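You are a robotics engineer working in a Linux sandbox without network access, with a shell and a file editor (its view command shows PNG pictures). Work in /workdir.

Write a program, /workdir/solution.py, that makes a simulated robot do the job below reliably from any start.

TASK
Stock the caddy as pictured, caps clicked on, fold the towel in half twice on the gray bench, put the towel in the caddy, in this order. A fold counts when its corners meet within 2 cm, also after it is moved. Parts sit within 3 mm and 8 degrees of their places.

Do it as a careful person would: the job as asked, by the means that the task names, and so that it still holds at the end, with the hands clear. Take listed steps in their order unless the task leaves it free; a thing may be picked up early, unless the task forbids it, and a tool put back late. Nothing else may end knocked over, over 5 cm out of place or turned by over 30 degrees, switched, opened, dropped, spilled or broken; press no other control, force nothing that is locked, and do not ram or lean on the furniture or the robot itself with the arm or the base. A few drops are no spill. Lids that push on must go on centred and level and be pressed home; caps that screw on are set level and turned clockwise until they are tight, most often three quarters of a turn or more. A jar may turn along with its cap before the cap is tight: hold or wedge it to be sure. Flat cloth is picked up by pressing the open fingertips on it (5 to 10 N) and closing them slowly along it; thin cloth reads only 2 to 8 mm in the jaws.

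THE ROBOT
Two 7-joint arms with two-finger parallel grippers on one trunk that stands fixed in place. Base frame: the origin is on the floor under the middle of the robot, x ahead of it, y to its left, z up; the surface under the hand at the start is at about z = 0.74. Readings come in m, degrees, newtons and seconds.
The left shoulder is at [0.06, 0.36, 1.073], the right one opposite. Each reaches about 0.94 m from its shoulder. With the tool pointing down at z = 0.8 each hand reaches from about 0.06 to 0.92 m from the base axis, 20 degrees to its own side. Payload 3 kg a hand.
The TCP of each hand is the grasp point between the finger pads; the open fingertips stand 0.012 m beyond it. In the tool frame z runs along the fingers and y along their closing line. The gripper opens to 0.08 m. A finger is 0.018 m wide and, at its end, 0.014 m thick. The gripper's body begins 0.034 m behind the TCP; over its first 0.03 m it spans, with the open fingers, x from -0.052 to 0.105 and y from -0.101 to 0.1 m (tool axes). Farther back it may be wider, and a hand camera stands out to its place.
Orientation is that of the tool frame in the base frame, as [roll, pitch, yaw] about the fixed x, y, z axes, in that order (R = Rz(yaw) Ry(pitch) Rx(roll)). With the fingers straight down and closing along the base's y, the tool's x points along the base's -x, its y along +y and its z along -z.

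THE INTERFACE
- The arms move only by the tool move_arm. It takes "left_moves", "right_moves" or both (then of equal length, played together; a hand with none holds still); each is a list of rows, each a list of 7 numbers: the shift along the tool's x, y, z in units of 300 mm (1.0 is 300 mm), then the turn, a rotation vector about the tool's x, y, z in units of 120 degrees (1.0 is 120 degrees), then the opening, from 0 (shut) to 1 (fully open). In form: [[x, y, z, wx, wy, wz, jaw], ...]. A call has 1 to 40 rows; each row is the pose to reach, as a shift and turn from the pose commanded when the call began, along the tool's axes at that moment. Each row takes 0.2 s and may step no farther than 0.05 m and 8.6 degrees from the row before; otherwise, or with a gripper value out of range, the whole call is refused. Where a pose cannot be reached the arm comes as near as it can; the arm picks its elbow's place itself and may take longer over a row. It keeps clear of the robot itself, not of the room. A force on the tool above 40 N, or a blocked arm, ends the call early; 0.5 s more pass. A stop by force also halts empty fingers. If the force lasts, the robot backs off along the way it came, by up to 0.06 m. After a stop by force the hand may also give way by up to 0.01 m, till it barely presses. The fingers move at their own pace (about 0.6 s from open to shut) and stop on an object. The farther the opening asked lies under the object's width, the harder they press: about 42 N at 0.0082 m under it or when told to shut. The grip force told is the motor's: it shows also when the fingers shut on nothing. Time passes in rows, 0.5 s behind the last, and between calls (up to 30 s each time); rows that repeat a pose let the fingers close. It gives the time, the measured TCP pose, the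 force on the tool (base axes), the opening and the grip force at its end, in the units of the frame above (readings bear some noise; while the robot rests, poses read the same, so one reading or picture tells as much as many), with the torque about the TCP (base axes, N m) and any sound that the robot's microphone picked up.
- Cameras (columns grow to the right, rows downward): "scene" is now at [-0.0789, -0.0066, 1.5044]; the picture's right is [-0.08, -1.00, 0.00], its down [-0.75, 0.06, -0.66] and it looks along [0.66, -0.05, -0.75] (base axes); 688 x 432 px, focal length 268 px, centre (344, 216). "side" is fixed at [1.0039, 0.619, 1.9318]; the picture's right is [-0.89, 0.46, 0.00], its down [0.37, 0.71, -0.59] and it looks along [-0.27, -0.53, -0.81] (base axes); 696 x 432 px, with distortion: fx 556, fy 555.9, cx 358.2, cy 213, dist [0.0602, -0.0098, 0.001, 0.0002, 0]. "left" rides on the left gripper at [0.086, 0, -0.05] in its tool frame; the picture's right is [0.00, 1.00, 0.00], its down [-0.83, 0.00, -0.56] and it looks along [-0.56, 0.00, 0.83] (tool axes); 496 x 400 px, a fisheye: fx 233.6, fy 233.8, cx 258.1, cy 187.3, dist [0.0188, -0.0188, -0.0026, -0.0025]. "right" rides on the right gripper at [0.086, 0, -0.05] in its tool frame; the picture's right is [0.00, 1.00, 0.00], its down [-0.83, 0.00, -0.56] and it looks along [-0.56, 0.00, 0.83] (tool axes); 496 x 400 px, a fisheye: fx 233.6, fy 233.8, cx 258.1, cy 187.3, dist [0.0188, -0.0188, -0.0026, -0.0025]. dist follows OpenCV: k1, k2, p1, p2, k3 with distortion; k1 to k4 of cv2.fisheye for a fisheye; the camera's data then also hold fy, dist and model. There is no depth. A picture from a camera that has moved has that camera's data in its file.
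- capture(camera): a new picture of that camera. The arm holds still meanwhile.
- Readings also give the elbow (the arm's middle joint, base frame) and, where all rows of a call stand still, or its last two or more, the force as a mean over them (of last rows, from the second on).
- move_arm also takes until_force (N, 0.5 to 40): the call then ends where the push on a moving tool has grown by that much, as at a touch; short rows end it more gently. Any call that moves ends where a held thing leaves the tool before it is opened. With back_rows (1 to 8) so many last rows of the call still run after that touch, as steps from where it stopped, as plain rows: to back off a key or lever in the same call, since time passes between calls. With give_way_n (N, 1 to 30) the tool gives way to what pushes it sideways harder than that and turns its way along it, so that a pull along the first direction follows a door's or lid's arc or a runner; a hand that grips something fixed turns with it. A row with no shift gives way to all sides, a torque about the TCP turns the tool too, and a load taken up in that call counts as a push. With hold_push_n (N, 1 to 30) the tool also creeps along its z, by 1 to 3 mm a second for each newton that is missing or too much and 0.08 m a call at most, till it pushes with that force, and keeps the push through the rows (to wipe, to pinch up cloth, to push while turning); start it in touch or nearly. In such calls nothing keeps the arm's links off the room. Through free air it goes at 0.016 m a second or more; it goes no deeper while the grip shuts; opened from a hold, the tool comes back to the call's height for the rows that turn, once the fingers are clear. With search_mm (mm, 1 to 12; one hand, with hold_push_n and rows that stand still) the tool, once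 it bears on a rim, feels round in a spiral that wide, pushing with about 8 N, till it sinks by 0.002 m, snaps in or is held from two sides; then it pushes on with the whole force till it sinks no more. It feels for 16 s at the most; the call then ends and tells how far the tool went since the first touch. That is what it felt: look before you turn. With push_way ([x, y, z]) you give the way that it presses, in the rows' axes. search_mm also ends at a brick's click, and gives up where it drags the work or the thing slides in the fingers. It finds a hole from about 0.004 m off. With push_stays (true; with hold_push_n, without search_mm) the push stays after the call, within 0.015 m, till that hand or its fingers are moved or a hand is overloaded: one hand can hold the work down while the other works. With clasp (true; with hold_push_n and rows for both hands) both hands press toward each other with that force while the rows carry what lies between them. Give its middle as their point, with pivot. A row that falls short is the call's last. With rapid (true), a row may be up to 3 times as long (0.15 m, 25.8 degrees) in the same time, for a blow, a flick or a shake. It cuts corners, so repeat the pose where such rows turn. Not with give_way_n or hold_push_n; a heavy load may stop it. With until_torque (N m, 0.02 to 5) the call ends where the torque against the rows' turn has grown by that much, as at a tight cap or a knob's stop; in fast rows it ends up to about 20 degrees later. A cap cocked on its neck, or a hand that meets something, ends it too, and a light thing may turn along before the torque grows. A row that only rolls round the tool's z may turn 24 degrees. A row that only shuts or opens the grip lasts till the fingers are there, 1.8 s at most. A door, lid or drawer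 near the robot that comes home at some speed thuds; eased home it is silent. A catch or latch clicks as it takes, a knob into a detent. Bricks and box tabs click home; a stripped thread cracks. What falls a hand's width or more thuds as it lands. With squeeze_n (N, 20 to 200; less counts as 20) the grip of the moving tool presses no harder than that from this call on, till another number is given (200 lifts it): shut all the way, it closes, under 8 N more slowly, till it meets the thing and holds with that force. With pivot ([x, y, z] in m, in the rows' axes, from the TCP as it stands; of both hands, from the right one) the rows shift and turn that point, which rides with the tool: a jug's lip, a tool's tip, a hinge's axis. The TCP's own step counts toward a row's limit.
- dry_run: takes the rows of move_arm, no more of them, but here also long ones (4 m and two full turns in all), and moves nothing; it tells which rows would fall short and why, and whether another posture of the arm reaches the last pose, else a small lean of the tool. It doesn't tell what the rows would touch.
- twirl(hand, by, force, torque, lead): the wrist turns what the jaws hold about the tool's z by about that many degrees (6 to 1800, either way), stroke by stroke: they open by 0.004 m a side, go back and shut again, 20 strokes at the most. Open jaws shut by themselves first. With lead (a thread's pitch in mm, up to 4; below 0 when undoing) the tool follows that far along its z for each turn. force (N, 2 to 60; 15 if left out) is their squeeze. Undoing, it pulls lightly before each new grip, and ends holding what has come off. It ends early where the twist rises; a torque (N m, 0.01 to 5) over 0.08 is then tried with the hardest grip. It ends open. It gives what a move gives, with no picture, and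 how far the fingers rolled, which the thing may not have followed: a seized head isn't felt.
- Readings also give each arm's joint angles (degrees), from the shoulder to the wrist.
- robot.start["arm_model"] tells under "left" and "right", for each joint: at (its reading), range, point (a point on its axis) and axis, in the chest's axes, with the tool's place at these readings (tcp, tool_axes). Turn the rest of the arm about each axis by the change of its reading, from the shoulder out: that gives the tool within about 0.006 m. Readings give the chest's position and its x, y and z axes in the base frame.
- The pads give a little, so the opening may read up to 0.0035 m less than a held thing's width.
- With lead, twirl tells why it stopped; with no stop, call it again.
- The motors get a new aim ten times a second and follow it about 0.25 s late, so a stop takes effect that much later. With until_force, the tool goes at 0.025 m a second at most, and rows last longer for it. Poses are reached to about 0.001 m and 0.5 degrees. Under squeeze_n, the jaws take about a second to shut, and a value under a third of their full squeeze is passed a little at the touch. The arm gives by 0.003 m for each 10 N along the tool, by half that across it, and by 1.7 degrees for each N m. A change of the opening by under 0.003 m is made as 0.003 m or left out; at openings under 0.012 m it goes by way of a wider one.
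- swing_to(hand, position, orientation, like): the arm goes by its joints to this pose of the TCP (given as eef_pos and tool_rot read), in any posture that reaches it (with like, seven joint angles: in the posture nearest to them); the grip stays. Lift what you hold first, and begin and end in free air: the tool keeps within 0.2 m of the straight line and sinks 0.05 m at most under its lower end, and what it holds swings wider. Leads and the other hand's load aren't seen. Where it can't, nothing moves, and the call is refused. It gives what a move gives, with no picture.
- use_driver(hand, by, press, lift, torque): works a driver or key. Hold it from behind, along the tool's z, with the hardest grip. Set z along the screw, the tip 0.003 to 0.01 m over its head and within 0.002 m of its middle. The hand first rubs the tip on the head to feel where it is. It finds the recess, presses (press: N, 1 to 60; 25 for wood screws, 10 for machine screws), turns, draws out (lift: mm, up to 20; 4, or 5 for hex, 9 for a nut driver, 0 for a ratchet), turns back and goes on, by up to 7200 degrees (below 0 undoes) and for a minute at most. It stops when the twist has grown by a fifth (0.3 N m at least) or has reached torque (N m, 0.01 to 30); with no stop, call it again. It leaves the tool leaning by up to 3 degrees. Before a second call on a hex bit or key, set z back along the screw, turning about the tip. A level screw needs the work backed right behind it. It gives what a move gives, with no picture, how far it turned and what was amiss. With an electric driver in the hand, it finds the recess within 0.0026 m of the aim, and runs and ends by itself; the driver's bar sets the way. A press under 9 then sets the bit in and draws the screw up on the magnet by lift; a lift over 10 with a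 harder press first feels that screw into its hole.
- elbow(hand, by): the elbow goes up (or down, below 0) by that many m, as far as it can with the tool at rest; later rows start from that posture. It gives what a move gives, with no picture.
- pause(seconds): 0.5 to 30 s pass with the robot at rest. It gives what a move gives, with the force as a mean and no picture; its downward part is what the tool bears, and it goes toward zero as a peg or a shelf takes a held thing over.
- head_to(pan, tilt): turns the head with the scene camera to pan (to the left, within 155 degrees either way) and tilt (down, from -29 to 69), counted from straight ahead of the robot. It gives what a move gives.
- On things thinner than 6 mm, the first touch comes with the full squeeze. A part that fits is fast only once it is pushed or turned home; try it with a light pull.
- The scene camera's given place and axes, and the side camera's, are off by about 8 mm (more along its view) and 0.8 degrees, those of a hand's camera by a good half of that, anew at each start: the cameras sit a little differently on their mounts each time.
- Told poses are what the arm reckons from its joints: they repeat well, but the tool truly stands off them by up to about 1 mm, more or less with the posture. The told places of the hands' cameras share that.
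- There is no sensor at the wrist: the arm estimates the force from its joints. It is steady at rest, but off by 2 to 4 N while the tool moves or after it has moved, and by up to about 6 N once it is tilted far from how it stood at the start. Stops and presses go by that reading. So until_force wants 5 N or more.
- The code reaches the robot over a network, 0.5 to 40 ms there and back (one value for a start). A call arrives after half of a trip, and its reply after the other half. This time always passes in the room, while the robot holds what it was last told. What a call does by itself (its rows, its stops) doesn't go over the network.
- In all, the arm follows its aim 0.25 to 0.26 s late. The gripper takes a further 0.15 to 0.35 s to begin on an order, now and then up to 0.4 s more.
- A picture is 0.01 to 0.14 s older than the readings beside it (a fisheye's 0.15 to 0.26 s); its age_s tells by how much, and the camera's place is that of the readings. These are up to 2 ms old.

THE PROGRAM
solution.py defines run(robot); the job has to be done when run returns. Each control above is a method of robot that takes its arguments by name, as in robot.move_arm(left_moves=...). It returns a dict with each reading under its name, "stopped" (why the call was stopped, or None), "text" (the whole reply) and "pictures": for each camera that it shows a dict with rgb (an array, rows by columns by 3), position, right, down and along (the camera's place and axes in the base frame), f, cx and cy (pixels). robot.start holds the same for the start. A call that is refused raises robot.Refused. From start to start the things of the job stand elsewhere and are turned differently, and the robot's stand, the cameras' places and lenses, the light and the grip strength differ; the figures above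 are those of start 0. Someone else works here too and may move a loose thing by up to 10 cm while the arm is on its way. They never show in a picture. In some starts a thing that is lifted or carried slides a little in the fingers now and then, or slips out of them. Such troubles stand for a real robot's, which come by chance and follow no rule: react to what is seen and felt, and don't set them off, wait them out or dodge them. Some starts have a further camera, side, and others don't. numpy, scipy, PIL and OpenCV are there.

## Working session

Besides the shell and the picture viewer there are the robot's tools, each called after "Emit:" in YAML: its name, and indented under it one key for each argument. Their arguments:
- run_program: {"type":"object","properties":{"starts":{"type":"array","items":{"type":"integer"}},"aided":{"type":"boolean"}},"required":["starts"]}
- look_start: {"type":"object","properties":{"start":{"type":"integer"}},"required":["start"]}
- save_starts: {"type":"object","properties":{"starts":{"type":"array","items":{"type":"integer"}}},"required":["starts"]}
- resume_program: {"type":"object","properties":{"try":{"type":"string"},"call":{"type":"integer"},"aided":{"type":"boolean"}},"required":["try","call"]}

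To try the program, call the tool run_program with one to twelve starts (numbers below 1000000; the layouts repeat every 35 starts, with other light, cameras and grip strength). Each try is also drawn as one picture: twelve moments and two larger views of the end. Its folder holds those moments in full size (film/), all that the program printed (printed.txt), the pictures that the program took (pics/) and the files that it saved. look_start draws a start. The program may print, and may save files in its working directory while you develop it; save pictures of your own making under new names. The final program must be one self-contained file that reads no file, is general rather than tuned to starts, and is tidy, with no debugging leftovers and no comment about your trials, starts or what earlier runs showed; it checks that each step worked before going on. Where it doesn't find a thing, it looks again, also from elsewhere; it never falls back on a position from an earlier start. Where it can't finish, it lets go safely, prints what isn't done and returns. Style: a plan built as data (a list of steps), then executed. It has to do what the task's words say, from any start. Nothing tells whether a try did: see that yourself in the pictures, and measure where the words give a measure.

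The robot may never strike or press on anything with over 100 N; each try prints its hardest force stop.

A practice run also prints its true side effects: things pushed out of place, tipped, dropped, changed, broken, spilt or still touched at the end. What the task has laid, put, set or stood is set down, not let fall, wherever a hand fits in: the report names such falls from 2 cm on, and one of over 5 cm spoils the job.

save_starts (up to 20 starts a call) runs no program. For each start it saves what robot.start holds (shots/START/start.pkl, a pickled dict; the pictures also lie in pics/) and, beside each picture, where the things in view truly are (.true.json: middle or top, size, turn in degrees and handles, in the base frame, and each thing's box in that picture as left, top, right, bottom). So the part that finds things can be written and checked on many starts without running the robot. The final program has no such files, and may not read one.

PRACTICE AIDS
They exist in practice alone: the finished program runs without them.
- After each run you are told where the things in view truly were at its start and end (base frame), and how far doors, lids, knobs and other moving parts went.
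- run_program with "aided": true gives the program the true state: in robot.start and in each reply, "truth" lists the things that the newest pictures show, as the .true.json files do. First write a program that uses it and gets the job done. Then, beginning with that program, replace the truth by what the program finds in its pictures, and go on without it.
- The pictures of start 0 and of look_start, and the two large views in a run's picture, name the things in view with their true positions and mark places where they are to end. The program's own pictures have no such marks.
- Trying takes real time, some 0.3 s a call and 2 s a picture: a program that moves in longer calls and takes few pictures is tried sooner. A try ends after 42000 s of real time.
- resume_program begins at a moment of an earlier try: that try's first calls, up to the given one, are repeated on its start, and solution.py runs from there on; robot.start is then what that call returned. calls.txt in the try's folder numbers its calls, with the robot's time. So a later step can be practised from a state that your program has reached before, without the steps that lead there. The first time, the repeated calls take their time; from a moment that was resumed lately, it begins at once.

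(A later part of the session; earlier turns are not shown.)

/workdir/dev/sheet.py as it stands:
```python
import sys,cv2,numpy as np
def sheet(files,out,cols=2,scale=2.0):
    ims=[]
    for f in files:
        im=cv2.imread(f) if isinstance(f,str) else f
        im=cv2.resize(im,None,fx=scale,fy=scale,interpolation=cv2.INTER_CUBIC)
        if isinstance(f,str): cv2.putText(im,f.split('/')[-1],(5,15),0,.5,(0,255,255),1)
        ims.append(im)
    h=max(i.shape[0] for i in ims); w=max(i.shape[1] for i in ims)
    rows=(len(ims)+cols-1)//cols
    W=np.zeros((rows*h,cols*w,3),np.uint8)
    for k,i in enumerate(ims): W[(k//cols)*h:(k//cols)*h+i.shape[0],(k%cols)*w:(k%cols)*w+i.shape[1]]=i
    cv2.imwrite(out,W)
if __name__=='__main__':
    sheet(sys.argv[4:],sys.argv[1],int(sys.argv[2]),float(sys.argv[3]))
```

```bash
cd /workdir && cat src/g_cloth.py src/h_plan.py
```

```text
# ---------------------------------------------------------------- the towel

SHEET, STRIP, PACKET = (0.342, 0.342), (0.346, 0.166), (0.172, 0.168)
HOLD = 0.136
ONE_LAYER, TWO_LAYERS = 0.0012, 0.003


class Outline:
    """The towel from above; its corners are the near right, far right, far left and near left one along a way."""

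    def __init__(self, rim, way):
        angle = cv2.minAreaRect(rim[:, :2].astype(np.float32))[2]
        along = heading(bearing(way) + wrap(angle - bearing(way), 90))
        diagonals = [a * along + b * right_of(along) for a, b in ((-1, 1), (1, 1), (1, -1), (-1, -1))]
        self.rim, self.along = rim, along
        self.corners = np.array([rim[np.argsort(rim @ diagonal)[-3:]].mean(0) for diagonal in diagonals])
        self.middle = self.corners.mean(0)
        self.sides = np.roll(self.corners, -1, 0) - self.corners
        self.spine = level(self.sides[1] - self.sides[3])

    def off(self, points):
        """How far each point lies from the outline's straight sides."""
        return abs(np.max([(points - corner) @ right_of(unit(side)) for corner, side in zip(self.corners, self.sides)], 0))

    def misfit(self, size):
        """How far the towel is from a rectangle of that length and width."""
        return max(abs(norm(self.sides) - np.tile(size, 2)).max(), np.percentile(self.off(self.rim), 98))

    def fits(self, size):
        return self.misfit(size) < 0.028


def over(point, z, camera, lean=(0, 0, 0)):
    """Fingers down over a point, the camera toward one side, the wrist leaning by lean (degrees, as a vector)."""
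    return pose(at_height(point, z), turn(np.cross(Z, lean), 1) @ down(bearing(-camera)))


def right_of(way):
    return np.cross(way, Z)


def by_hand(pairs):
    return {hand: [pair[hand] for pair in pairs] for hand in pairs[0]}


def on_spine(middle, z, along, lean=0):
    """Both hands on the line of the first fold, the left one ahead, their wrists leaning to its left."""
    return {hand: over(middle + SIDE[hand] * HOLD * along, z, SIDE[hand] * along, -lean * right_of(along)) for hand in HANDS}


def swinging(sheet, middle, along, share):
    """The hands on their way with the hanging towel, from over where it lay to where laying begins."""
    way = heading(bearing(sheet.spine) + share * (bearing(along) - bearing(sheet.spine)))
    point = sheet.middle + share * (middle + 0.11 * right_of(along) - sheet.middle)
    return on_spine(point, 0.935 - 0.01 * share, way, 35 * share ** 2)


def laying(middle, along, share):
    """The hands on their way as they draw the hanging towel out into a strip with that middle."""
    sunk = min(share / 0.81, 1)
    return on_spine(middle + (0.11 - 0.19 * share) * right_of(along), 0.925 - 0.15 * sunk, along, 35 - 20 * sunk)


def across_strip(edge, z, along, lean=0, apart=0.0, left_higher=0.0):
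    """Both hands across the strip from a point of its open edge, their wrists leaning along it."""
    out = right_of(along)
    return {"right": over(edge - (0.024 - apart) * out, z, out, lean * along),
            "left": over(edge - (0.121 + apart) * out - 0.0075 * along, z + left_higher, -out, lean * along - 18 * out)}


class Folder(Stocker):
    """Folds the towel and lays it in the caddy."""

    def __init__(self, robot):
        super().__init__(robot)
        self.cloth = None

    def see_towel(self, height=0.002):
        """Takes the towel's outline from two sides, at about that height over the bench."""
        near, way = (self.scene.middle, X) if self.cloth is None else (self.cloth.middle, self.cloth.along)
        for yaws in (45, 135), (0, 90, 170):
            views = [self.unhidden(self.look_at("right", at_height(near, BENCH), yaw, 22, 0.3)) for yaw in yaws]
            rim = np.vstack([view.on_plane(view.outline("orange")[0], BENCH + height) for view in views])
            if len(rim) > 200:
                self.cloth = Outline(rim, way)
                if norm((self.cloth.middle - near)[:2]) < 0.05:
                    return self.cloth
                near = self.cloth.middle
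        raise Trouble("the towel is not in sight")

    def expect(self, middle, along):
        self.cloth.middle, self.cloth.along = middle, along

    def approach(self, goals, jaw):
        """Brings the hands over the towel and makes sure that it still lies where it was seen."""
        self.go(goals, jaw)
        view = self.unhidden(self.body.look("right"))
        rim = view.on_plane(view.outline("orange")[0], self.cloth.middle[2])
        if len(rim) < 20 or np.percentile(self.cloth.off(rim[norm(rim - view.eye) < 0.3]), 80) > 0.016:
            raise Trouble("the towel is not where it was")

    def run(self, pairs, step):
        """Takes the hands through the poses; where an arm falls a little short, they go on with the next."""
        while pairs:
            stopped = self.body.move(by_hand(pairs), step=step)
            gaps = [max(norm((self.body.tcp(hand) - goal)[:3, 3]) for hand, goal in pair.items()) for pair in pairs]
            if stopped or min(gaps) > 0.02:
                raise Trouble(stopped or "the hands fall short")
            pairs = pairs[np.argmin(gaps) + 1:]

    def touch_down(self, hand):
        tool = self.body.tcp(hand)
        if not self.body.move({hand: shifted(tool, (BENCH + 0.002 - tool[2, 3]) * Z)}, step=0.002, until_force=5):
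            raise Trouble(f"the {hand} hand does not feel the towel")

    def pinch(self, hands, force, drift=np.zeros(3)):
        """Shuts the fingers slowly along the cloth; with a drift, one finger stays put and the other comes that way."""
        body = self.body
        opening = body.jaw[hands[0]]
        jaws = [*np.linspace(opening, 0.012, 12)[1:], 0, 0, 0, 0]
        ways = [drift * (opening - max(jaw, 0.003)) / 2 for jaw in [opening] + jaws[:-1]]
        paths = {hand: [shifted(body.tcp(hand), way) for way in ways] for hand in hands}
        if body.play(paths, jaws, hold_push_n=force, squeeze_n=200):
            body.move({hand: pose(at_height(path[-1][:3, 3], body.tcp(hand)[2, 3]), path[-1][:3, :3])
                       for hand, path in paths.items()}, jaw=0, rows=4, hold_push_n=force)

    def check_pinch(self, hands, least):
        if min(self.body.width(hand) for hand in hands) < least:
            raise Trouble("the towel is not in the grip")

    def press(self, point, camera, force, jaw, rows):
        """Presses the right fingertips on the towel."""
        self.make_way("right")
        self.go({"right": over(point, BENCH + 0.045, camera)}, jaw)
        self.touch_down("right")
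        self.body.move({"right": self.body.tcp("right")}, rows=rows, hold_push_n=force)

    def slide_towel(self, goal, angle):
        """Slides the folded towel's middle to the goal under the open fingertips, and turns it by the angle."""
        body, scene, start = self.body, self.scene, self.cloth.middle
        yaws = np.arange(-90, 271, 10)
        tools = np.array([[pose(at_height(start + (goal - start) * s, BENCH + 0.018), down(yaw + angle * s))
                           for s in np.linspace(0, 1, 5)] for yaw in yaws])
        room, q = scene.room("right", tools.reshape(-1, 4, 4))
        whole = abs(np.diff(q[:, 6].reshape(-1, 5))).max(1) < 2
        gap = gap_to(hand_parts(0, OPEN)[3:], tools.reshape(-1, 4, 4), scene.obstacles()).reshape(-1, 5).min(1)
        yaw = yaws[np.argmax(np.minimum(room.reshape(-1, 5).min(1), 1500 * gap) * whole)]
        self.press(start, -heading(yaw), 5.5, OPEN, 3)
        body.move({"right": pose(at_height(goal, body.tcp("right")[2, 3]), down(yaw + angle / 2) @ turn(Z, -angle / 2))},
                  rows=max(10, abs(angle) / 5), step=0.01, hold_push_n=5.5)
        body.shift(["right"], 0.07 * Z, step=0.015)
        self.expect(goal, turn(Z, angle) @ self.cloth.along)

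    def strip_place(self):
        """Where the strip is best laid, and along which way, for both folds to be in reach and clear of everything."""
        scene, sheet = self.scene, self.cloth
        options = [(scene.middle + (x, y, 0), heading(angle)) for angle in range(0, 41, 5)
                   for x in np.arange(-0.07, 0.001, 0.01) for y in np.arange(-0.02, 0.081, 0.02)]
        points = scene.obstacles()
        feet, tall = spatial.cKDTree(points[:, :2]), points[:, 2] > BOARD_TOP + 0.002
        folds, costs = [], []
        for middle, along in options:
            out = right_of(along)
            first = [swinging(sheet, middle, along, share) for share in (0.75, 1)] + [laying(middle, along, 1.15)]
            second = [across_strip(middle + 0.083 * out + ahead * along, 0.76, along, lean)
                      for ahead, lean in ((0.16, 3), (-0.12, -10), (-0.205, 0))]
            folds.append((first, second))
            swept = np.array([middle + a * along + b * out for a in (-0.175, 0.175) for b in (-0.085, 0.085, 0.125)])
            overhang = scene.middle[0] - 0.2 - swept[:2, 0]
            costs.append(ramp(feet.query(swept[:, :2])[0].min(), 0.035, 0.01) + 5 * (scene.ground(swept).max() > BENCH + 0.005)
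                         + ramp(overhang[0], 0, 0.04) + 5 * ramp(overhang[1], -0.02, 0) + abs(bearing(along) - 12) / 40)
        for hand, tools in by_hand([pair for first, second in folds for pair in first + second]).items():
            room = scene.room(hand, np.array(tools))[0].reshape(len(options), -1).min(1)
            gap, low_gap = (gap_to(hand_parts(0, 0.075), np.array(tools), points[part]).reshape(len(options), -1).min(1)
                            for part in (tall, ~tall))
            costs = costs + (2 * ramp(room, 20, 0) ** 2 + np.maximum(-room, 0) / 5 + 10 * ramp(gap, 0.025, 0) ** 2
                             + 5 * ramp(low_gap, 0.012, 0.004))
        for i in np.argsort(costs)[:60]:
            (middle, along), (first, second) = options[i], folds[i]
            hover = across_strip(middle + 0.083 * right_of(along) + 0.125 * along, 0.9, along, 3, apart=0.05)
            if all(self.body.could_follow(by_hand(path))
                   for path in ([hover] + second, [on_spine(sheet.middle, BENCH + 0.015, sheet.spine)] + first)):
                return options[i]
        return options[np.argmin(costs)]

    def fold_once(self):
        """Lifts the towel by its middle line, so that it hangs in half, and draws it out into a strip."""
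        sheet = self.cloth
        if sheet.fits(STRIP):
            return
        if not sheet.fits(SHEET):
            raise Trouble("the towel does not lie flat")
        for hand in HANDS:
            self.park(hand)
        middle, along = self.strip_place()
        self.approach(on_spine(sheet.middle, BENCH + 0.1, sheet.spine), 0.045)
        self.run([on_spine(sheet.middle, BENCH + 0.022, sheet.spine)], 0.02)
        for hand in HANDS:
            self.touch_down(hand)
        self.pinch(HANDS, 6)
        self.check_pinch(HANDS, ONE_LAYER)
        self.run([swinging(sheet, middle, along, 0)], 0.02)
        self.check_pinch(HANDS, ONE_LAYER)
        self.run([swinging(sheet, middle, along, s) for s in np.linspace(0, 1, 9)[1:]], 0.02)
        self.expect(middle, along)
        self.run([laying(middle, along, s) for s in np.linspace(0, 1, 13)[1:]], 0.025)
        self.body.play(by_hand([laying(middle, along, s) for s in np.linspace(1, 1.16, 7)[1:]]), np.linspace(0, OPEN, 7)[1:])
        self.run([on_spine(middle - 0.12 * right_of(along), 0.855, along)], 0.02)
        if not self.see_towel(0.004).fits(STRIP):
            raise Trouble("the towel is not folded in half")

    def fold_again(self):
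        """Pinches up the strip's far end with both hands and lays it on the near end."""
        body, strip = self.body, self.cloth
        if strip.fits(PACKET):
            return
        if not strip.fits(STRIP):
            raise Trouble("the towel does not lie folded in half")
        near, far = strip.corners[:2]
        along = level(far - near)
        out = right_of(along)
        for hand in HANDS:
            self.park(hand)
        self.approach(across_strip(far - 0.05 * along, 0.9, along, 3, apart=0.05), 0.058)
        self.run([across_strip(far - 0.0195 * along, z, along, 3, apart) for z, apart in ((0.84, 0.015), (0.77, 0))], 0.03)
        self.note_('=before')
        for hand in HANDS:
            self.touch_down(hand)
        self.pinch(HANDS, 10, -along)
        self.note_('pinch')
        self.check_pinch(HANDS, TWO_LAYERS)
        start, low = far - 0.047 * along, body.tcp("right")[2, 3]
        end = near + TUNE["short"] * along + TUNE["lat"] * out
        rise = 0.35 * norm(end - start)
        self.run([across_strip(start + (end - start) * (1 - np.cos(np.pi * s)) / 2,
                               low + (0.772 - low) * s + rise * np.sin(np.pi * s), along, -10 * s)
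                  for s in np.linspace(0, 1, 17)[1:]], 0.02)
        self.note_('held')
        opening = [across_strip(end - 0.025 * s * along, 0.772, along, 10 * s - 10) for s in np.linspace(0, 1, 7)]
        sweep = [across_strip(end - (0.025 + 0.05 * s) * along, 0.772 - 0.008 * min(2 * s, 1), along, left_higher=0.01 * min(2 * s, 1))
                 for s in np.linspace(0, 1, 8)[1:]]
        sweep += [across_strip(end - 0.075 * along, z, along) for z in (0.79, 0.82, 0.86)]
        body.play(by_hand(opening), [*np.linspace(0, 0.05, 7)[1:], 0.05])
        self.note_('open')
        body.play(by_hand(sweep), [0.05] * len(sweep))
        self.run([across_strip(end - 0.05 * along, 0.92, along, apart=0.05)], 0.04)
        self.expect(near + 0.085 * (along - out), along)
        self.note_('swept')
        self.smooth(near, along)
        if not self.see_towel(0.007).fits(PACKET):
            raise Trouble("the towel is not folded in four")

    def smooth(self, corner, along):
        """Strokes the top layer out toward the open corner, and presses that flat."""
        out = right_of(along)
        self.make_way("right")
        self.go({"right": over(corner + 0.11 * along - 0.025 * out, BENCH + 0.045, out)}, 0)
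        for z in 0.762, 0.7595:
            self.run([{"right": over(corner + ahead * along - 0.025 * out, height, out)}
                      for ahead, height in ((0.11, 0.785), (0.1, z), (0.0, z), (0.0, 0.785))], 0.012)
            self.note_('iron')
        self.press(corner + 0.01 * along - 0.016 * out, out, 10, 0, 5)
        self.body.shift(["right"], 0.06 * Z, step=0.02)
        self.note_('flap')

    def bay(self):
        """The middle of the caddy's bay, and the caddy's way ahead and to the right."""
        ahead = level(self.scene.caddy.place[:3, 0])
        return apply(self.scene.caddy.place, BAY), ahead, right_of(ahead)

    def in_bay(self):
        return np.all(abs(apply(inverse(self.scene.caddy.place), self.cloth.corners) - BAY)[:, :2] < BAY_SIZE / 2)

    def line_up(self):
        """Slides the folded towel next to the caddy, with its closed corner ahead."""
        self.find_caddy()
        bay, _, inward = self.bay()
        for attempt in range(3):
            goal = bay - 0.26 * inward
            angle = 60 - (bearing(self.cloth.corners[2] - self.cloth.middle) - bearing(inward) + 60) % 360
            if norm((self.cloth.middle - goal)[:2]) < 0.02 and abs(angle) < 12:
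                return
            self.slide_towel(goal, angle)
            self.see_towel(0.006)
            self.note_('slid')
        raise Trouble("the towel does not slide to the caddy")

    def draw_in(self):
        """Draws the folded towel by its closed corner over the caddy's rim."""
        body, rim = self.body, self.cloth.rim
        bay, ahead, inward = self.bay()
        if norm((self.cloth.middle - bay)[:2]) < 0.05:
            return
        depth = (rim - bay) @ inward
        chord = (rim[abs(depth - depth.max() + 0.02) < 0.004] - bay) @ ahead
        line = bay + ahead * (chord.min() + chord.max()) / 2
        grip = line + (np.sort(depth)[-3] - 0.008) * inward
        self.approach({"right": over(grip, BENCH + 0.08, inward)}, OPEN)
        self.run([{"right": over(grip, BENCH + 0.035, inward)}], 0.02)
        self.touch_down("right")
        self.pinch(["right"], 5)
        self.check_pinch(["right"], ONE_LAYER)
        self.note_('grip')
        last = bay + 0.08 * inward + 0.04 * ahead
        path = [(grip + 0.015 * inward, 0.795, 0), (line - 0.03 * inward, 0.795, 10),
                (0.4 * (line - 0.03 * inward) + 0.6 * last, 0.795, 20)]
        path = [stage for stage in path if (stage[0] - grip) @ inward > 0] + [(last, 0.772, 20)]
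        self.run([{"right": over(point, z, turn(Z, yaw) @ inward, 15 * turn(Z, yaw) @ inward)} for point, z, yaw in path], 0.012)
        self.note_('in')
        body.move({"right": body.tcp("right")}, jaw=0.06, rows=4)
        body.move({"right": over(last, 0.86, turn(Z, 20) @ inward)}, step=0.015)
        self.expect(bay, turn(Z, 20) @ self.cloth.along)
        self.see_towel(0.014)
        self.note_('rel')
        if norm((self.cloth.middle - bay)[:2]) > 0.05:
            raise Trouble("the towel has not come along")

    def square_up(self):
        """Turns and slides the towel till it lies flat within the bay."""
        bay, ahead, _ = self.bay()
        self.slide_towel(bay, wrap(bearing(ahead) - bearing(self.cloth.along) - 15, 90) + 15)
        self.see_towel(0.012)
        self.note_('END')
        if not (self.cloth.fits(PACKET) and self.in_bay()):
            raise Trouble("the towel does not lie folded in the bay")

    def free_hands(self):
        """Lays down any cloth in the fingers, too."""
        body = self.body
        hands = [hand for hand in HANDS if self.cloth is not None and body.jaw[hand] < 0.01]
        if hands:
            body.shift(hands, Z * min(BENCH + 0.04 - min(body.tcp(hand)[2, 3] for hand in hands), 0), step=0.01)
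            body.shift(hands, np.zeros(3), jaw=0.058, rows=4)
        super().free_hands()

    def look_again(self):
        if self.cloth is None:
            super().look_again()
        else:
            self.see_towel(0.005)

    def note_(self, tag):
        pass


TUNE = {"short": 0.054, "lat": 0.003}


# ---------------------------------------------------------------- the job

PLAN = [
    ("find the work", Folder.find_towel),
    ("look the bench over", Folder.survey),
    ("stock the polish bottle", Folder.stock, "polish bottle"),
    ("stock the cleaner bottle", Folder.stock, "cleaner bottle"),
    ("cap the polish bottle", Folder.stock, "first cap", "polish bottle"),
    ("cap the cleaner bottle", Folder.stock, "second cap", "cleaner bottle"),
    ("stock the red block", Folder.stock, "red block"),
    ("stock the blue block", Folder.stock, "blue block"),
    ("look at the towel", Folder.see_towel),
    ("fold the towel in half", Folder.fold_once),
    ("fold it in half again", Folder.fold_again),
    ("slide it next to the caddy", Folder.line_up),
    ("draw it into the caddy", Folder.draw_in),
    ("lay it flat in the bay", Folder.square_up),
]
TRIES = 4


def carry_out(worker, what, step, *arguments):
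    """Tries a step, each time after the first with free hands and a new look; tells whether it is done."""
    for attempt in range(TRIES):
        try:
            if attempt:
                worker.free_hands()
                worker.look_again()
            step(worker, *arguments)
            return True
        except (Trouble, worker.body.robot.Refused) as trouble:
            print(f"{what}: {trouble}")
    return False


def run(robot):
    worker = Folder(robot)
    undone = list(itertools.dropwhile(lambda step: carry_out(worker, *step), PLAN))
    worker.free_hands()
    print("Not done: " + ", ".join(step[0] for step in undone) if undone else "Done.")
```

```bash
cd /workdir && sed -n 168,209p src/b_camera.py; sed -n 1,40p src/c_shapes.py; cat dev/spy.py dev/full.sh dev/mk2.sh dev/brief.sh dev/cloth.sh
```

```text
def calibrate(views):
    """The error of a hand camera's mount, from its own open fingers and the flat towel's rim in several views."""
    fingers = views[0].corrected(np.zeros(6))
    fingers.rgb = np.mean([v.rgb / v.rgb.mean() / 2 for v in views], 0)
    fingers.maps = {"pad": -np.log(fingers.rgb.mean(2) + 0.02)}
    pads, ways = apply(fingers.tool, PAD_EDGES), PAD_WAYS @ fingers.tool[:3, :3].T
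    shifts = np.mgrid[-12:12.1, -12:12.1, -25:25.1].reshape(3, -1).T / 1000
    seen = pads - (shifts @ fingers.axes)[:, None]
    contrast = np.clip(fingers.sample("pad", seen - 0.001 * ways) - fingers.sample("pad", seen + 0.001 * ways), -1, 0.8)
    mount = np.r_[shifts[np.argmax(contrast.sum(1))], 0, 0, 0]
    rims = [(v, *v.outline("orange")) for v in views]
    rims = [rim for rim in rims if len(rim[1]) > 50]

    def on_bench(mount, out=0.0):
        return [v.corrected(mount).on_plane(px + out * n, BENCH + 0.002)[:, :2] for v, px, n in rims]

    for limit in (0.012, 0.005, 0.003):
        view = fingers.corrected(mount)
        pixels = view.project(pads)
        normals = unit(view.project(pads + 0.001 * ways) - pixels)
        offset, sure = view.edges("pad", pixels, normals, 4, covered=True)
        marks = pixels + normals * offset[:, None]
        places = on_bench(mount)
        across = [unit(ndimage.gaussian_filter1d(p, 3, 0, order=1)[:, ::-1] + 1e-12) * [1, -1] for p in places]
        scales = [abs(np.sum((q - p) * a, 1)) for p, q, a in zip(places, on_bench(mount, 1.0), across)]
        pairs = []
        for i, j in itertools.permutations(range(len(rims)), 2):
            gap, k = spatial.cKDTree(places[j]).query(places[i])
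            alike = np.nonzero((gap < limit) & (np.sum(across[i] * across[j][k], 1) > 0.9))[0][::3]
            pairs.append((i, j, alike, k[alike]))

        def errors(mount):
            now = on_bench(mount)
            rim = [np.sum((now[i][a] - now[j][b]) * across[j][b], 1) / np.hypot(scales[i][a], scales[j][b])
                   for i, j, a, b in pairs]
            own = np.sum((fingers.corrected(mount).project(pads) - marks) * normals, 1) * sure
            return np.concatenate(rim + [np.tile(own, 20), mount / 0.01])

        mount = optimize.least_squares(errors, mount, loss="soft_l1", f_scale=0.5, x_scale=0.001).x
    return mount


# ---------------------------------------------------------------- shapes

def subdivided(line, step):
    line = np.asarray(line, float)
    return np.vstack([np.linspace(a, b, int(np.ceil(norm(b - a) / step)), endpoint=False)
                      for a, b in zip(line, line[1:])] + [line[-1]])


def circle(diameter, sides=32):
    return np.array([heading(a)[:2] for a in np.linspace(0, 360, sides + 1)]) * diameter / 2


def rectangle(x, y):
    return np.array([(1, -1), (1, 1), (-1, 1), (-1, -1), (1, -1)]) * [x / 2, y / 2]


class Shape:
    """Short pieces of edge, each with the normals of the faces that meet there, and a cloud of surface points."""

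    def __init__(self, starts, ends, first, second, outward, cloud):
        self.middles, self.pieces = (starts + ends) / 2, ends - starts
        self.first, self.second, self.outward, self.cloud = first, second, outward, cloud
        self.creases = np.zeros(len(starts), bool)

    def hollowed(self, diameter, z):
        """Adds the mouth of a hollow in the lower end, and makes the sharp edges count within the outline, too."""
        ring = np.insert(circle(diameter, 24), 2, z, 1)
        middles, below = (ring[1:] + ring[:-1]) / 2, np.tile(-Z, (24, 1))
        self.creases = np.r_[np.sum(self.first * self.second, 1) < 0.5, np.ones(24, bool)]
        self.middles, self.pieces = np.vstack([self.middles, middles]), np.vstack([self.pieces, np.diff(ring, axis=0)])
        self.first, self.second = np.vstack([self.first, below]), np.vstack([self.second, below])
        self.outward = np.vstack([self.outward, middles * (1, 1, 0)])
        return self

    def rim(self, place, eye, creases=True):
        """Middles, pieces and outward directions of the edges that show from the eye."""
        sight = unit(apply(inverse(place), eye) - self.middles)
        first, second = np.sum(self.first * sight, 1), np.sum(self.second * sight, 1)


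# ---- dev harness
import pickle, time, traceback, os, builtins, sys
np.set_printoptions(precision=4,suppress=True,linewidth=200)
_f=open('log.txt','w')
def log(*a):
    _f.write(' '.join(map(str,a))+'\n'); _f.flush()
def mm(v): return np.round(np.array(v)*1000,1).tolist()
def start_no():
    try: return int(os.getcwd().split('start')[-1].split('_')[0])
    except Exception: return -1
def _strip(r):
    r=dict(r)
    if r.get('pictures'): r['pictures']={k:{**{a:b for a,b in p.items() if a!='rgb'},'png':cv2.imencode('.png',np.asarray(p['rgb']))[1]} for k,p in r['pictures'].items()}
    return r
class Spy:
    def __init__(s,robot):
        s.r=robot; s.start=robot.start; s.Refused=robot.Refused; s.calls=[('start',{},_strip(robot.start))]; s.truth=robot.start.get('truth')
    def __getattr__(s,name):
        def f(**kw):
            try: r=getattr(s.r,name)(**kw)
            except s.Refused as e:
                s.calls.append((name,kw,str(e))); log('  #%d REFUSED'%(len(s.calls)-1),name,str(e)[:200]); raise
            s.calls.append((name,kw,_strip(r)))
            if r.get('truth'): s.truth=r['truth']
            ex=[l for l in r['text'].split('\n') if l and not l.startswith(('time','left_','right_','chest','head','truth')) and 'joints allow' not in l and not l.startswith('stops so far')] if name not in('capture','dry_run') else []
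            if ex: log('  #%d t%.0f'%(len(s.calls)-1,r.get('time',0)),name,' | '.join(ex).replace('the commanded pose now lies on the row\'s line, as far along as the tool got','').replace('the force on the tool changed by as much as was asked','TOUCH').replace('; the commanded pose is now the measured one','')[:260])
            return r
        return f
    def save(s): pickle.dump(s.calls,open('calls.pkl','wb'))
TRUE={'polish bottle':'polish bottle','cleaner bottle':'cleaner bottle','red block':'red buffing block','blue block':'blue buffing block','first cap':'black bottle cap','second cap':'black bottle cap','caddy':'caddy','board':'care goods board','tub':'towel tub','towel':'towel'}
SPY=[]
def truth_of(name,p):
    T=[t for t in (SPY[0].truth or []) if t['name']==TRUE[name] and 'centre' in t]
    return min(T,key=lambda t:norm(np.array(t['centre'])-p)) if T else None
def err(name,P):
    if P is None: return name+' None'
    t=truth_of(name,P[:3,3])
    if t is None: return name+' (no truth)'
    return '%s e%s t%.0f/%s'%(name,str(mm(P[:3,3]-t['centre'])).replace(' ',''),tilt_of(P),t.get('tilt'))+(' y%.0f'%wrap(bearing(P[:3,0])-t['yaw']+90) if 'bottle' in name and tilt_of(P)<20 else '')
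_refine=refine; LAST=[]
def refine(shape,colour,views,guess,slack,*a,**k):
    P,q=_refine(shape,colour,views,guess,slack,*a,**k); LAST[:]=[P,q,guess]
    caller=sys._getframe(1).f_code.co_name
    if caller in('pick','insert','check_seat','press_cap','follow_caddy'):
        name={'yellow':'polish bottle','green':'cleaner bottle','red':'red block','blue':'blue block','black':'first cap','white':'caddy'}[colour]
        log('    #%d'%(len(SPY[0].calls)-1),caller,'q%.2f'%q,'d'+str(mm(P[:3,3]-guess[:3,3])).replace(' ',''),'%.1f°'%angle_between(P,guess),err(name,P))
    return P,q
def after(cls,name,fn):
    f=getattr(cls,name)
    def g(self,*a,**k):
        r=f(self,*a,**k); fn(self,r,*a,**k); return r
    g.real=name; setattr(cls,name,g)
def now(j): return '#%d t%.0f'%(len(SPY[0].calls)-1,j.body.reply['time'])
after(Lookout,'survey',lambda j,r:log(now(j),'SURVEY',' | '.join(err(t.name,t.place)+('±%d'%t.doubt if t.kind is BOTTLE else '') for t in j.scene.goods+[j.scene.caddy,j.scene.tub])))
after(Lookout,'look_around',lambda j,r,t,h:log(now(j),'  around',err(t.name,t.place),'±%d'%t.doubt))
after(Stocker,'next_carry',lambda j,r,t,s,bold:log(now(j),'PLAN',r[0].thing.name,r[0].hand,'LAST' if r[1].__name__=='<lambda>' else r[1].__name__,'lean %.0f>%.0f'%(180-tilt_of(r[0].thing.place@r[0].reach),180-tilt_of(r[0].goal@r[0].grasp)),'goal tilt %.0f'%tilt_of(r[0].goal),'open %.0f'%((r[0].opening-r[0].width)*1000),'at',mm(r[0].grasp[:3,3])))
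after(Stocker,'let_go',lambda j,r:log(now(j),'  let go'))
_inf=in_fingers
def in_fingers(shape,view,guess):
    P,q=_inf(shape,view,guess); name=JOB[0].held.thing.name
    log('    #%d'%(len(SPY[0].calls)-1),'grip q%.2f'%q,'d'+str(mm((P[:3,3]-guess[:3,3])@view.tool[:3,:3])).replace(' ',''),'%.1f°'%angle_between(P,guess),'guess',err(name,guess).split(' ',2)[2],'w',view.opening)
    return P,q
JOB=[]; LIMIT=[800]
_fi=Stocker.feel_in
def feel_in(j,home,depth):
    n=len(SPY[0].calls); r=_fi(j,home,depth); k=sum('until_force' in c[1] for c in SPY[0].calls[n:]); p=sum('hold_push_n' in c[1] for c in SPY[0].calls[n:])
    if k>1 or p or not r: log(now(j),'PROBES',k,'push',p,r,'high %.1f'%((j.body.tcp('right')[2,3]-home[2,3])*1000))
    return r
Stocker.feel_in=feel_in
_lt=label_turn
def label_turn(P,v):
    r=_lt(P,v)
    if sys._getframe(1).f_code.co_name=='check_seat': log('    LABEL',r if r is None else '%.1f'%r,'true',[t['yaw']+90 for t in SPY[0].truth or [] if 'bottle' in t['name'] and 'cap' not in t['name'] and norm(np.array(t['centre'])-P[:3,3])<.02])
    return r
after(Lookout,'__init__',lambda j,r,rb:JOB.append(j))
_run=run
_print=print
def print(*a): _print(*a); log(now(JOB[0]),'TROUBLE' if a[0]!='Done.' else '',*a)
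def _lim(j,r):
    if len(SPY[0].calls)>LIMIT[0]: raise RuntimeError('dev limit')
after(Stocker,'look_again',_lim)
def corners_true():
    t=[t for t in (SPY[0].r.capture(camera='scene').get('truth') or []) if t['name']=='towel']
    if not t and 'side' in SPY[0].start['pictures']: t=[t for t in (SPY[0].r.capture(camera='side').get('truth') or []) if t['name']=='towel']
    if not t: t=[t for t in (SPY[0].r.capture(camera='right').get('truth') or []) if t['name']=='towel']
    return np.array(t[0]['own_corners']) if t else None
REC=[]
REF=[]
def note_(j,tag):
    if not SPY[0].truth: return
    w=','.join('%.1f'%(j.body.width(h)*1000) for h in HANDS if j.body.width(h)<.02)
    if tag in SKIP: return REC.append(tag+' w'+w)
    C=corners_true()
    if C is None: return REC.append(tag+'?')
    u=j.cloth.along; e=right_of(u); d=lambda i:'%.0f,%.0f'%((C[i]-C[1])@u*1000,(C[i]-C[1])@e*1000)
    if tag[0]=='=': REF[:]=[C[1]]; return
    b='b%.0f,%.0f '%((C[1]-REF[0])@u*1000,(C[1]-REF[0])@e*1000) if tag in('pinch','held','open','swept') else ''
    if tag in('pinch','held'): return REC.append('%s[%sw%s]'%(tag,b,w))
    mx=max(norm(C[i]-C[k]) for i,k in itertools.combinations(range(4),2))
    REC.append('%s[%s%s %s %s z%.0f,%.0f M%.0f]'%(tag,b,d(0),d(3),d(2),*((C[[0,3],2]-C[1,2])*1000),mx*1000))
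SKIP={'grip','in'}
Folder.note_=note_
def saw(j,c,h=0):
    t=[t for t in SPY[0].truth or [] if t['name']=='towel']; s=''
    if t:
        C=np.array(t[0]['own_corners']); s=' '.join('%.0f,%.0f'%tuple((p-C[norm(C-p).argmin()])[:2]*1000) for p in c.corners if norm(C-p).min()<.03)
    log(now(j),'  towel',mm(norm(np.roll(c.corners,-1,0)-c.corners)),'misfit %.0f'%(1000*min(c.misfit(z) for z in(SHEET,STRIP,PACKET))),'dir %.0f'%bearing(c.along),s)
after(Folder,'see_towel',saw)
after(Folder,'strip_place',lambda j,r:REC.append('strip%s@%.0f'%(mm((r[0]-j.scene.middle)[:2]),bearing(r[1]))))
def f1(j,r):
    if not SPY[0].truth: return
    C=corners_true(); u=j.cloth.along; e=right_of(u); REC.append('f1[%s]'%' '.join('%.0f,%.0f'%((C[a]-C[b])@u*1000,(C[a]-C[b])@e*1000) for a,b in((3,0),(2,1))))
after(Folder,'fold_once',f1)
PLAN=[(w,getattr(Folder,f.__name__ if f.__name__!='g' else f.real),*a) for w,f,*a in PLAN]
/workdir/dev/mk2.sh <<'F'
def trial(r): _run(r)
F
#!/bin/bash
# builds solution.py from src + dev harness + stdin (def trial(robot))
cd /workdir; cat src/*.py dev/spy.py > solution.py; cat >> solution.py
cat >> solution.py <<'F'
def run(robot):
    spy=Spy(robot); SPY.append(spy); t=time.process_time()
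    try: trial(spy)
    except Exception: log(traceback.format_exc()[-900:])
    log('R',start_no(),*REC); log('END calls',len(spy.calls),'cpu %.0f'%(time.process_time()-t)); spy.save()
F
python -c "import ast;ast.parse(open('/workdir/solution.py').read())"
#!/bin/bash
# short logs: plans, troubles, big errors
for d in /workdir/runs/$1*; do echo "== $(basename $d)"; python3 - $d/log.txt <<'P'
import sys,re
out=[]
for l in open(sys.argv[1]):
    l=l.rstrip(); s=l.strip()
    if s.startswith(('File','^','~','Traceback')) or 'let go' in l or s.endswith('TOUCH;') and 'heard' not in l: continue
    m=re.search(r'e\[([-\d.]+),([-\d.]+),([-\d.]+)\] t(\d+)/(\d+)',l)
    if 'SURVEY' in l:
        bad=[p for p in l.split('SURVEY')[1].split('|') if 'None' in p or (m:=re.search(r'e\[([-\d.]+),([-\d.]+),([-\d.]+)\] t(\d+)/(\d+)',p)) and (max(abs(float(x)) for x in m.groups()[:3])>3 or 'cap' in p and abs(int(m[4])-int(m[5]))>10)]
        out.append('\n'+l.split(' SURVEY')[0]+' SURVEY '+'|'.join(bad)); continue
    if '  towel [' in l: break
    if ' PLAN ' in l:
        w=l.split(); out.append('['+w[0]+' '+w[3][:3]+' '+w[5][0]+(' LAST' if 'LAST' in l else ' '+w[6][:4]+' '+w[8]+' →'+w[11])+']'); continue
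    if m and ('pick' in l or 'grip' in l or 'insert' in l or 'around' in l or 'check_seat' in l or 'follow_caddy' in l):
        big=max(abs(float(x)) for x in m.groups()[:3])>2.2 or ('block' not in l and abs(int(m[4])-int(m[5]))>8) or float((re.search(r' q([\d.]+)',l) or [0,1])[1])<.4
        if not big: continue
    if 'no truth' in l: continue
    if 'LABEL' in l: out.append(s.replace(' true ','/')); continue
    if 'PROBES' in l: out.append('{'+s.split(' ',2)[2]+'}'); continue
    if 'heard: snap' in l: out.append('SNAP'); continue
    out.append('\n  '+s[:190].replace('move_arm ','').replace('the right tool went since the first touch','search').replace(' | stopped in row 1 (right hand): it sank and bears again, or is held from two sides',' sank')+'\n')
print(re.sub(r'\n\s*\n','\n',' '.join(out)).strip())
P
done
#!/bin/bash
for d in $(ls -d /workdir/runs/$1* | sort -t t -k3 -n); do grep -h "TROUBLE\|Error\|limit at" $d/log.txt | cut -c1-140; grep -h "^R " $d/log.txt | sed 's/\.0//g; s/, /,/g'; done
```

```bash
cd /workdir && cat dev/lib.py dev/lablib.py dev/replay.py; ls runs | sed 's/_start.*//' | sort | uniq -c | tail -15; du -sh runs; free -g | head -2
```

```text
import sys,json,glob,pickle,os,time
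sys.path.insert(0,'/workdir/dev')
exec(compile(''.join(open(f).read() for f in sorted(glob.glob('/workdir/src/*.py'))),'/workdir/dev/all.py','exec'))
open('/workdir/dev/all.py','w').write(''.join(open(f).read() for f in sorted(glob.glob('/workdir/src/*.py'))))
from sheet import sheet
np.set_printoptions(precision=4,suppress=True,linewidth=200)
def mm(v): return np.round(np.array(v)*1000,1).tolist()
def load(f):
    d=json.load(open(f[:-4]+'.json')); d['rgb']=cv2.imread(f)[...,::-1].copy(); return View(d)
def top(v,c,u,z,half=(.2,.2),res=.001):
    "rectified: picture up = u"
    e=np.cross(u,Z); a=np.arange(half[0],-half[0],-res); b=np.arange(-half[1],half[1],res)
    P=at_height(c,z)+a[:,None,None]*u+b[None,:,None]*e
    return v.sample(P)[...,::-1].copy()
def runs(*tags): return [r for t in tags for r in sorted(glob.glob('/workdir/runs/%s*'%t),key=lambda r:int(r.split('start')[-1]))]
def calls(run):
    C=pickle.load(open(run+'/calls.pkl','rb'))
    for n,kw,r in C:
        if isinstance(r,dict):
            for p in (r.get('pictures') or {}).values(): p['rgb']=cv2.imdecode(p['png'],1)
    return C
def views(run):
    "all hand views of a run (with .no, .truth) and the calls"
    C=calls(run); out=[]; last=C[0][2]
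    for i,(n,kw,r) in enumerate(C):
        if not isinstance(r,dict): continue
        if 'left_eef_pos' in r: last=r
        if n=='capture' and kw['camera'] in HANDS:
            h=kw['camera']
            T=pose(last[h+'_eef_pos'],Rotation.from_euler('xyz',last[h+'_tool_rot'],degrees=True).as_matrix())
            v=View(r['pictures'][h],h,T,last[h+'_gripper_width']); v.no=i; v.truth=r.get('truth'); out.append(v)
    return out,C
def truths(C):
    seen={}
    for n,kw,r in C:
        if isinstance(r,dict):
            for t in r.get('truth') or []:
                if 'centre' in t: seen.setdefault((t['name'],tuple(np.round(t['centre'],2)) if 'cap' in t['name'] else 0),t)
    return list(seen.values())
def draw(v,fits,scale=2):
    im=cv2.resize((v.rgb[...,::-1]*255).astype(np.uint8),None,fx=scale,fy=scale,interpolation=cv2.INTER_CUBIC)
    for shape,T in fits:
        p,d,o=shape.rim(T,v.eye)
        for a,b in zip(v.project(p-d/2),v.project(p+d/2)): cv2.line(im,tuple((((a+.5)*scale-.5)*8).astype(int).tolist()),tuple((((b+.5)*scale-.5)*8).astype(int).tolist()),(255,0,255),1,cv2.LINE_AA,3)
    return im
NAMES={'polish bottle':(BOTTLE,'yellow'),'cleaner bottle':(BOTTLE,'green'),'red buffing block':(BLOCK,'red'),'blue buffing block':(BLOCK,'blue'),'black bottle cap':(CAP,'black')}
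def loose_cases():
    cases=pickle.load(open('/workdir/dev/loose.pkl','rb'))
    for c in cases:
        V=[]
        for d in c['V']: v=View.__new__(View); v.__dict__.update(d); v.rgb=v.rgb.astype(np.float32); V.append(v)
        c['V']=V
    return cases
def cap_cases(kind):
    for i,c in enumerate(pickle.load(open('/workdir/dev/caps.pkl','rb'))):
        if c['kind']!=kind: continue
        V=[]
        for d in c['V']: v=View.__new__(View); v.__dict__.update(d); v.maps={}; v.rgb=cv2.imdecode(d['rgb'],1).astype(np.float32)/255; V.append(v)
        c['V']=V; c['i']=i; yield c
def cap_true(t): return pose(t['centre'],turn(Z,t['yaw']-90)@turn(Y,t['tilt']))
class R: pass
def lookout(c):
    r=R(); r.start=c['start']; j=Lookout(r); S=j.scene
    S.middle=at_height(c['tw']['centre'],BENCH); S.towel.place=pose(c['tw']['centre'],UPRIGHT); S.board.place=pose(c['bd']['centre'],turn(Z,c['bd']['yaw']+90)); return j
exec(open('/workdir/dev/lib.py').read())
def lab_cases(sel=lambda d:True):
    for d in pickle.load(open('/workdir/dev/lab.pkl','rb')):
        d['true']=pose(d['t']['centre'],turn(Z,d['t']['yaw']-90)); d['colour']='yellow' if 'polish' in d['t']['name'] else 'green'
        d['side']=wrap(bearing(np.array(d['pic']['position'])-d['t']['centre'])-d['t']['yaw']+90)
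        d['seated']=abs(d['t']['centre'][2]-.79)<.002
        if not sel(d): continue
        p=dict(d['pic']); p['rgb']=cv2.imdecode(p['png'],1)
        d['v']=View(p,d['hand'],d['tool'],d['opening']).corrected(d['mount']); yield d; del d['v']
exec(open('/workdir/dev/lib.py').read())
class Stop(Exception): pass
class Replay:
    class Refused(Exception): pass
    def __init__(s,run,upto):
        s.C=pickle.load(open(glob.glob('/workdir/runs/%s*start%s'%tuple(run.split('/')))[0]+'/calls.pkl','rb')); s.i=0; s.upto=upto; s.start=s.un(s.C[0][2])
    def un(s,r):
        r=dict(r)
        if r.get('pictures'): r['pictures']={k:{**p,'rgb':cv2.imdecode(p['png'],1)} for k,p in r['pictures'].items()}
        return r
    def __getattr__(s,name):
        def f(**kw):
            s.i+=1
            if s.i>s.upto: raise Stop()
            n,k,r=s.C[s.i]
            if n!=name: print('DIVERGED',s.i,n,name); raise Stop()
            if not isinstance(r,dict): raise s.Refused(r)
            return s.un(r)
        return f
def replay(run,upto):
    r=Replay(run,upto); w=Folder(r)
    try: list(itertools.dropwhile(lambda step: carry_out(w,*step),PLAN))
    except Stop: pass
    return w,r
      6 040
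      1 041
      3 042
      6 043
      3 044
      1 045
      5 046
      6 047
      4 048
      3 049
     12 050
     10 051
      1 052
      1 053
      8 054
4.7G	runs
               total        used        free      shared  buff/cache   available
Mem:               3           0           3           0           0           3
```

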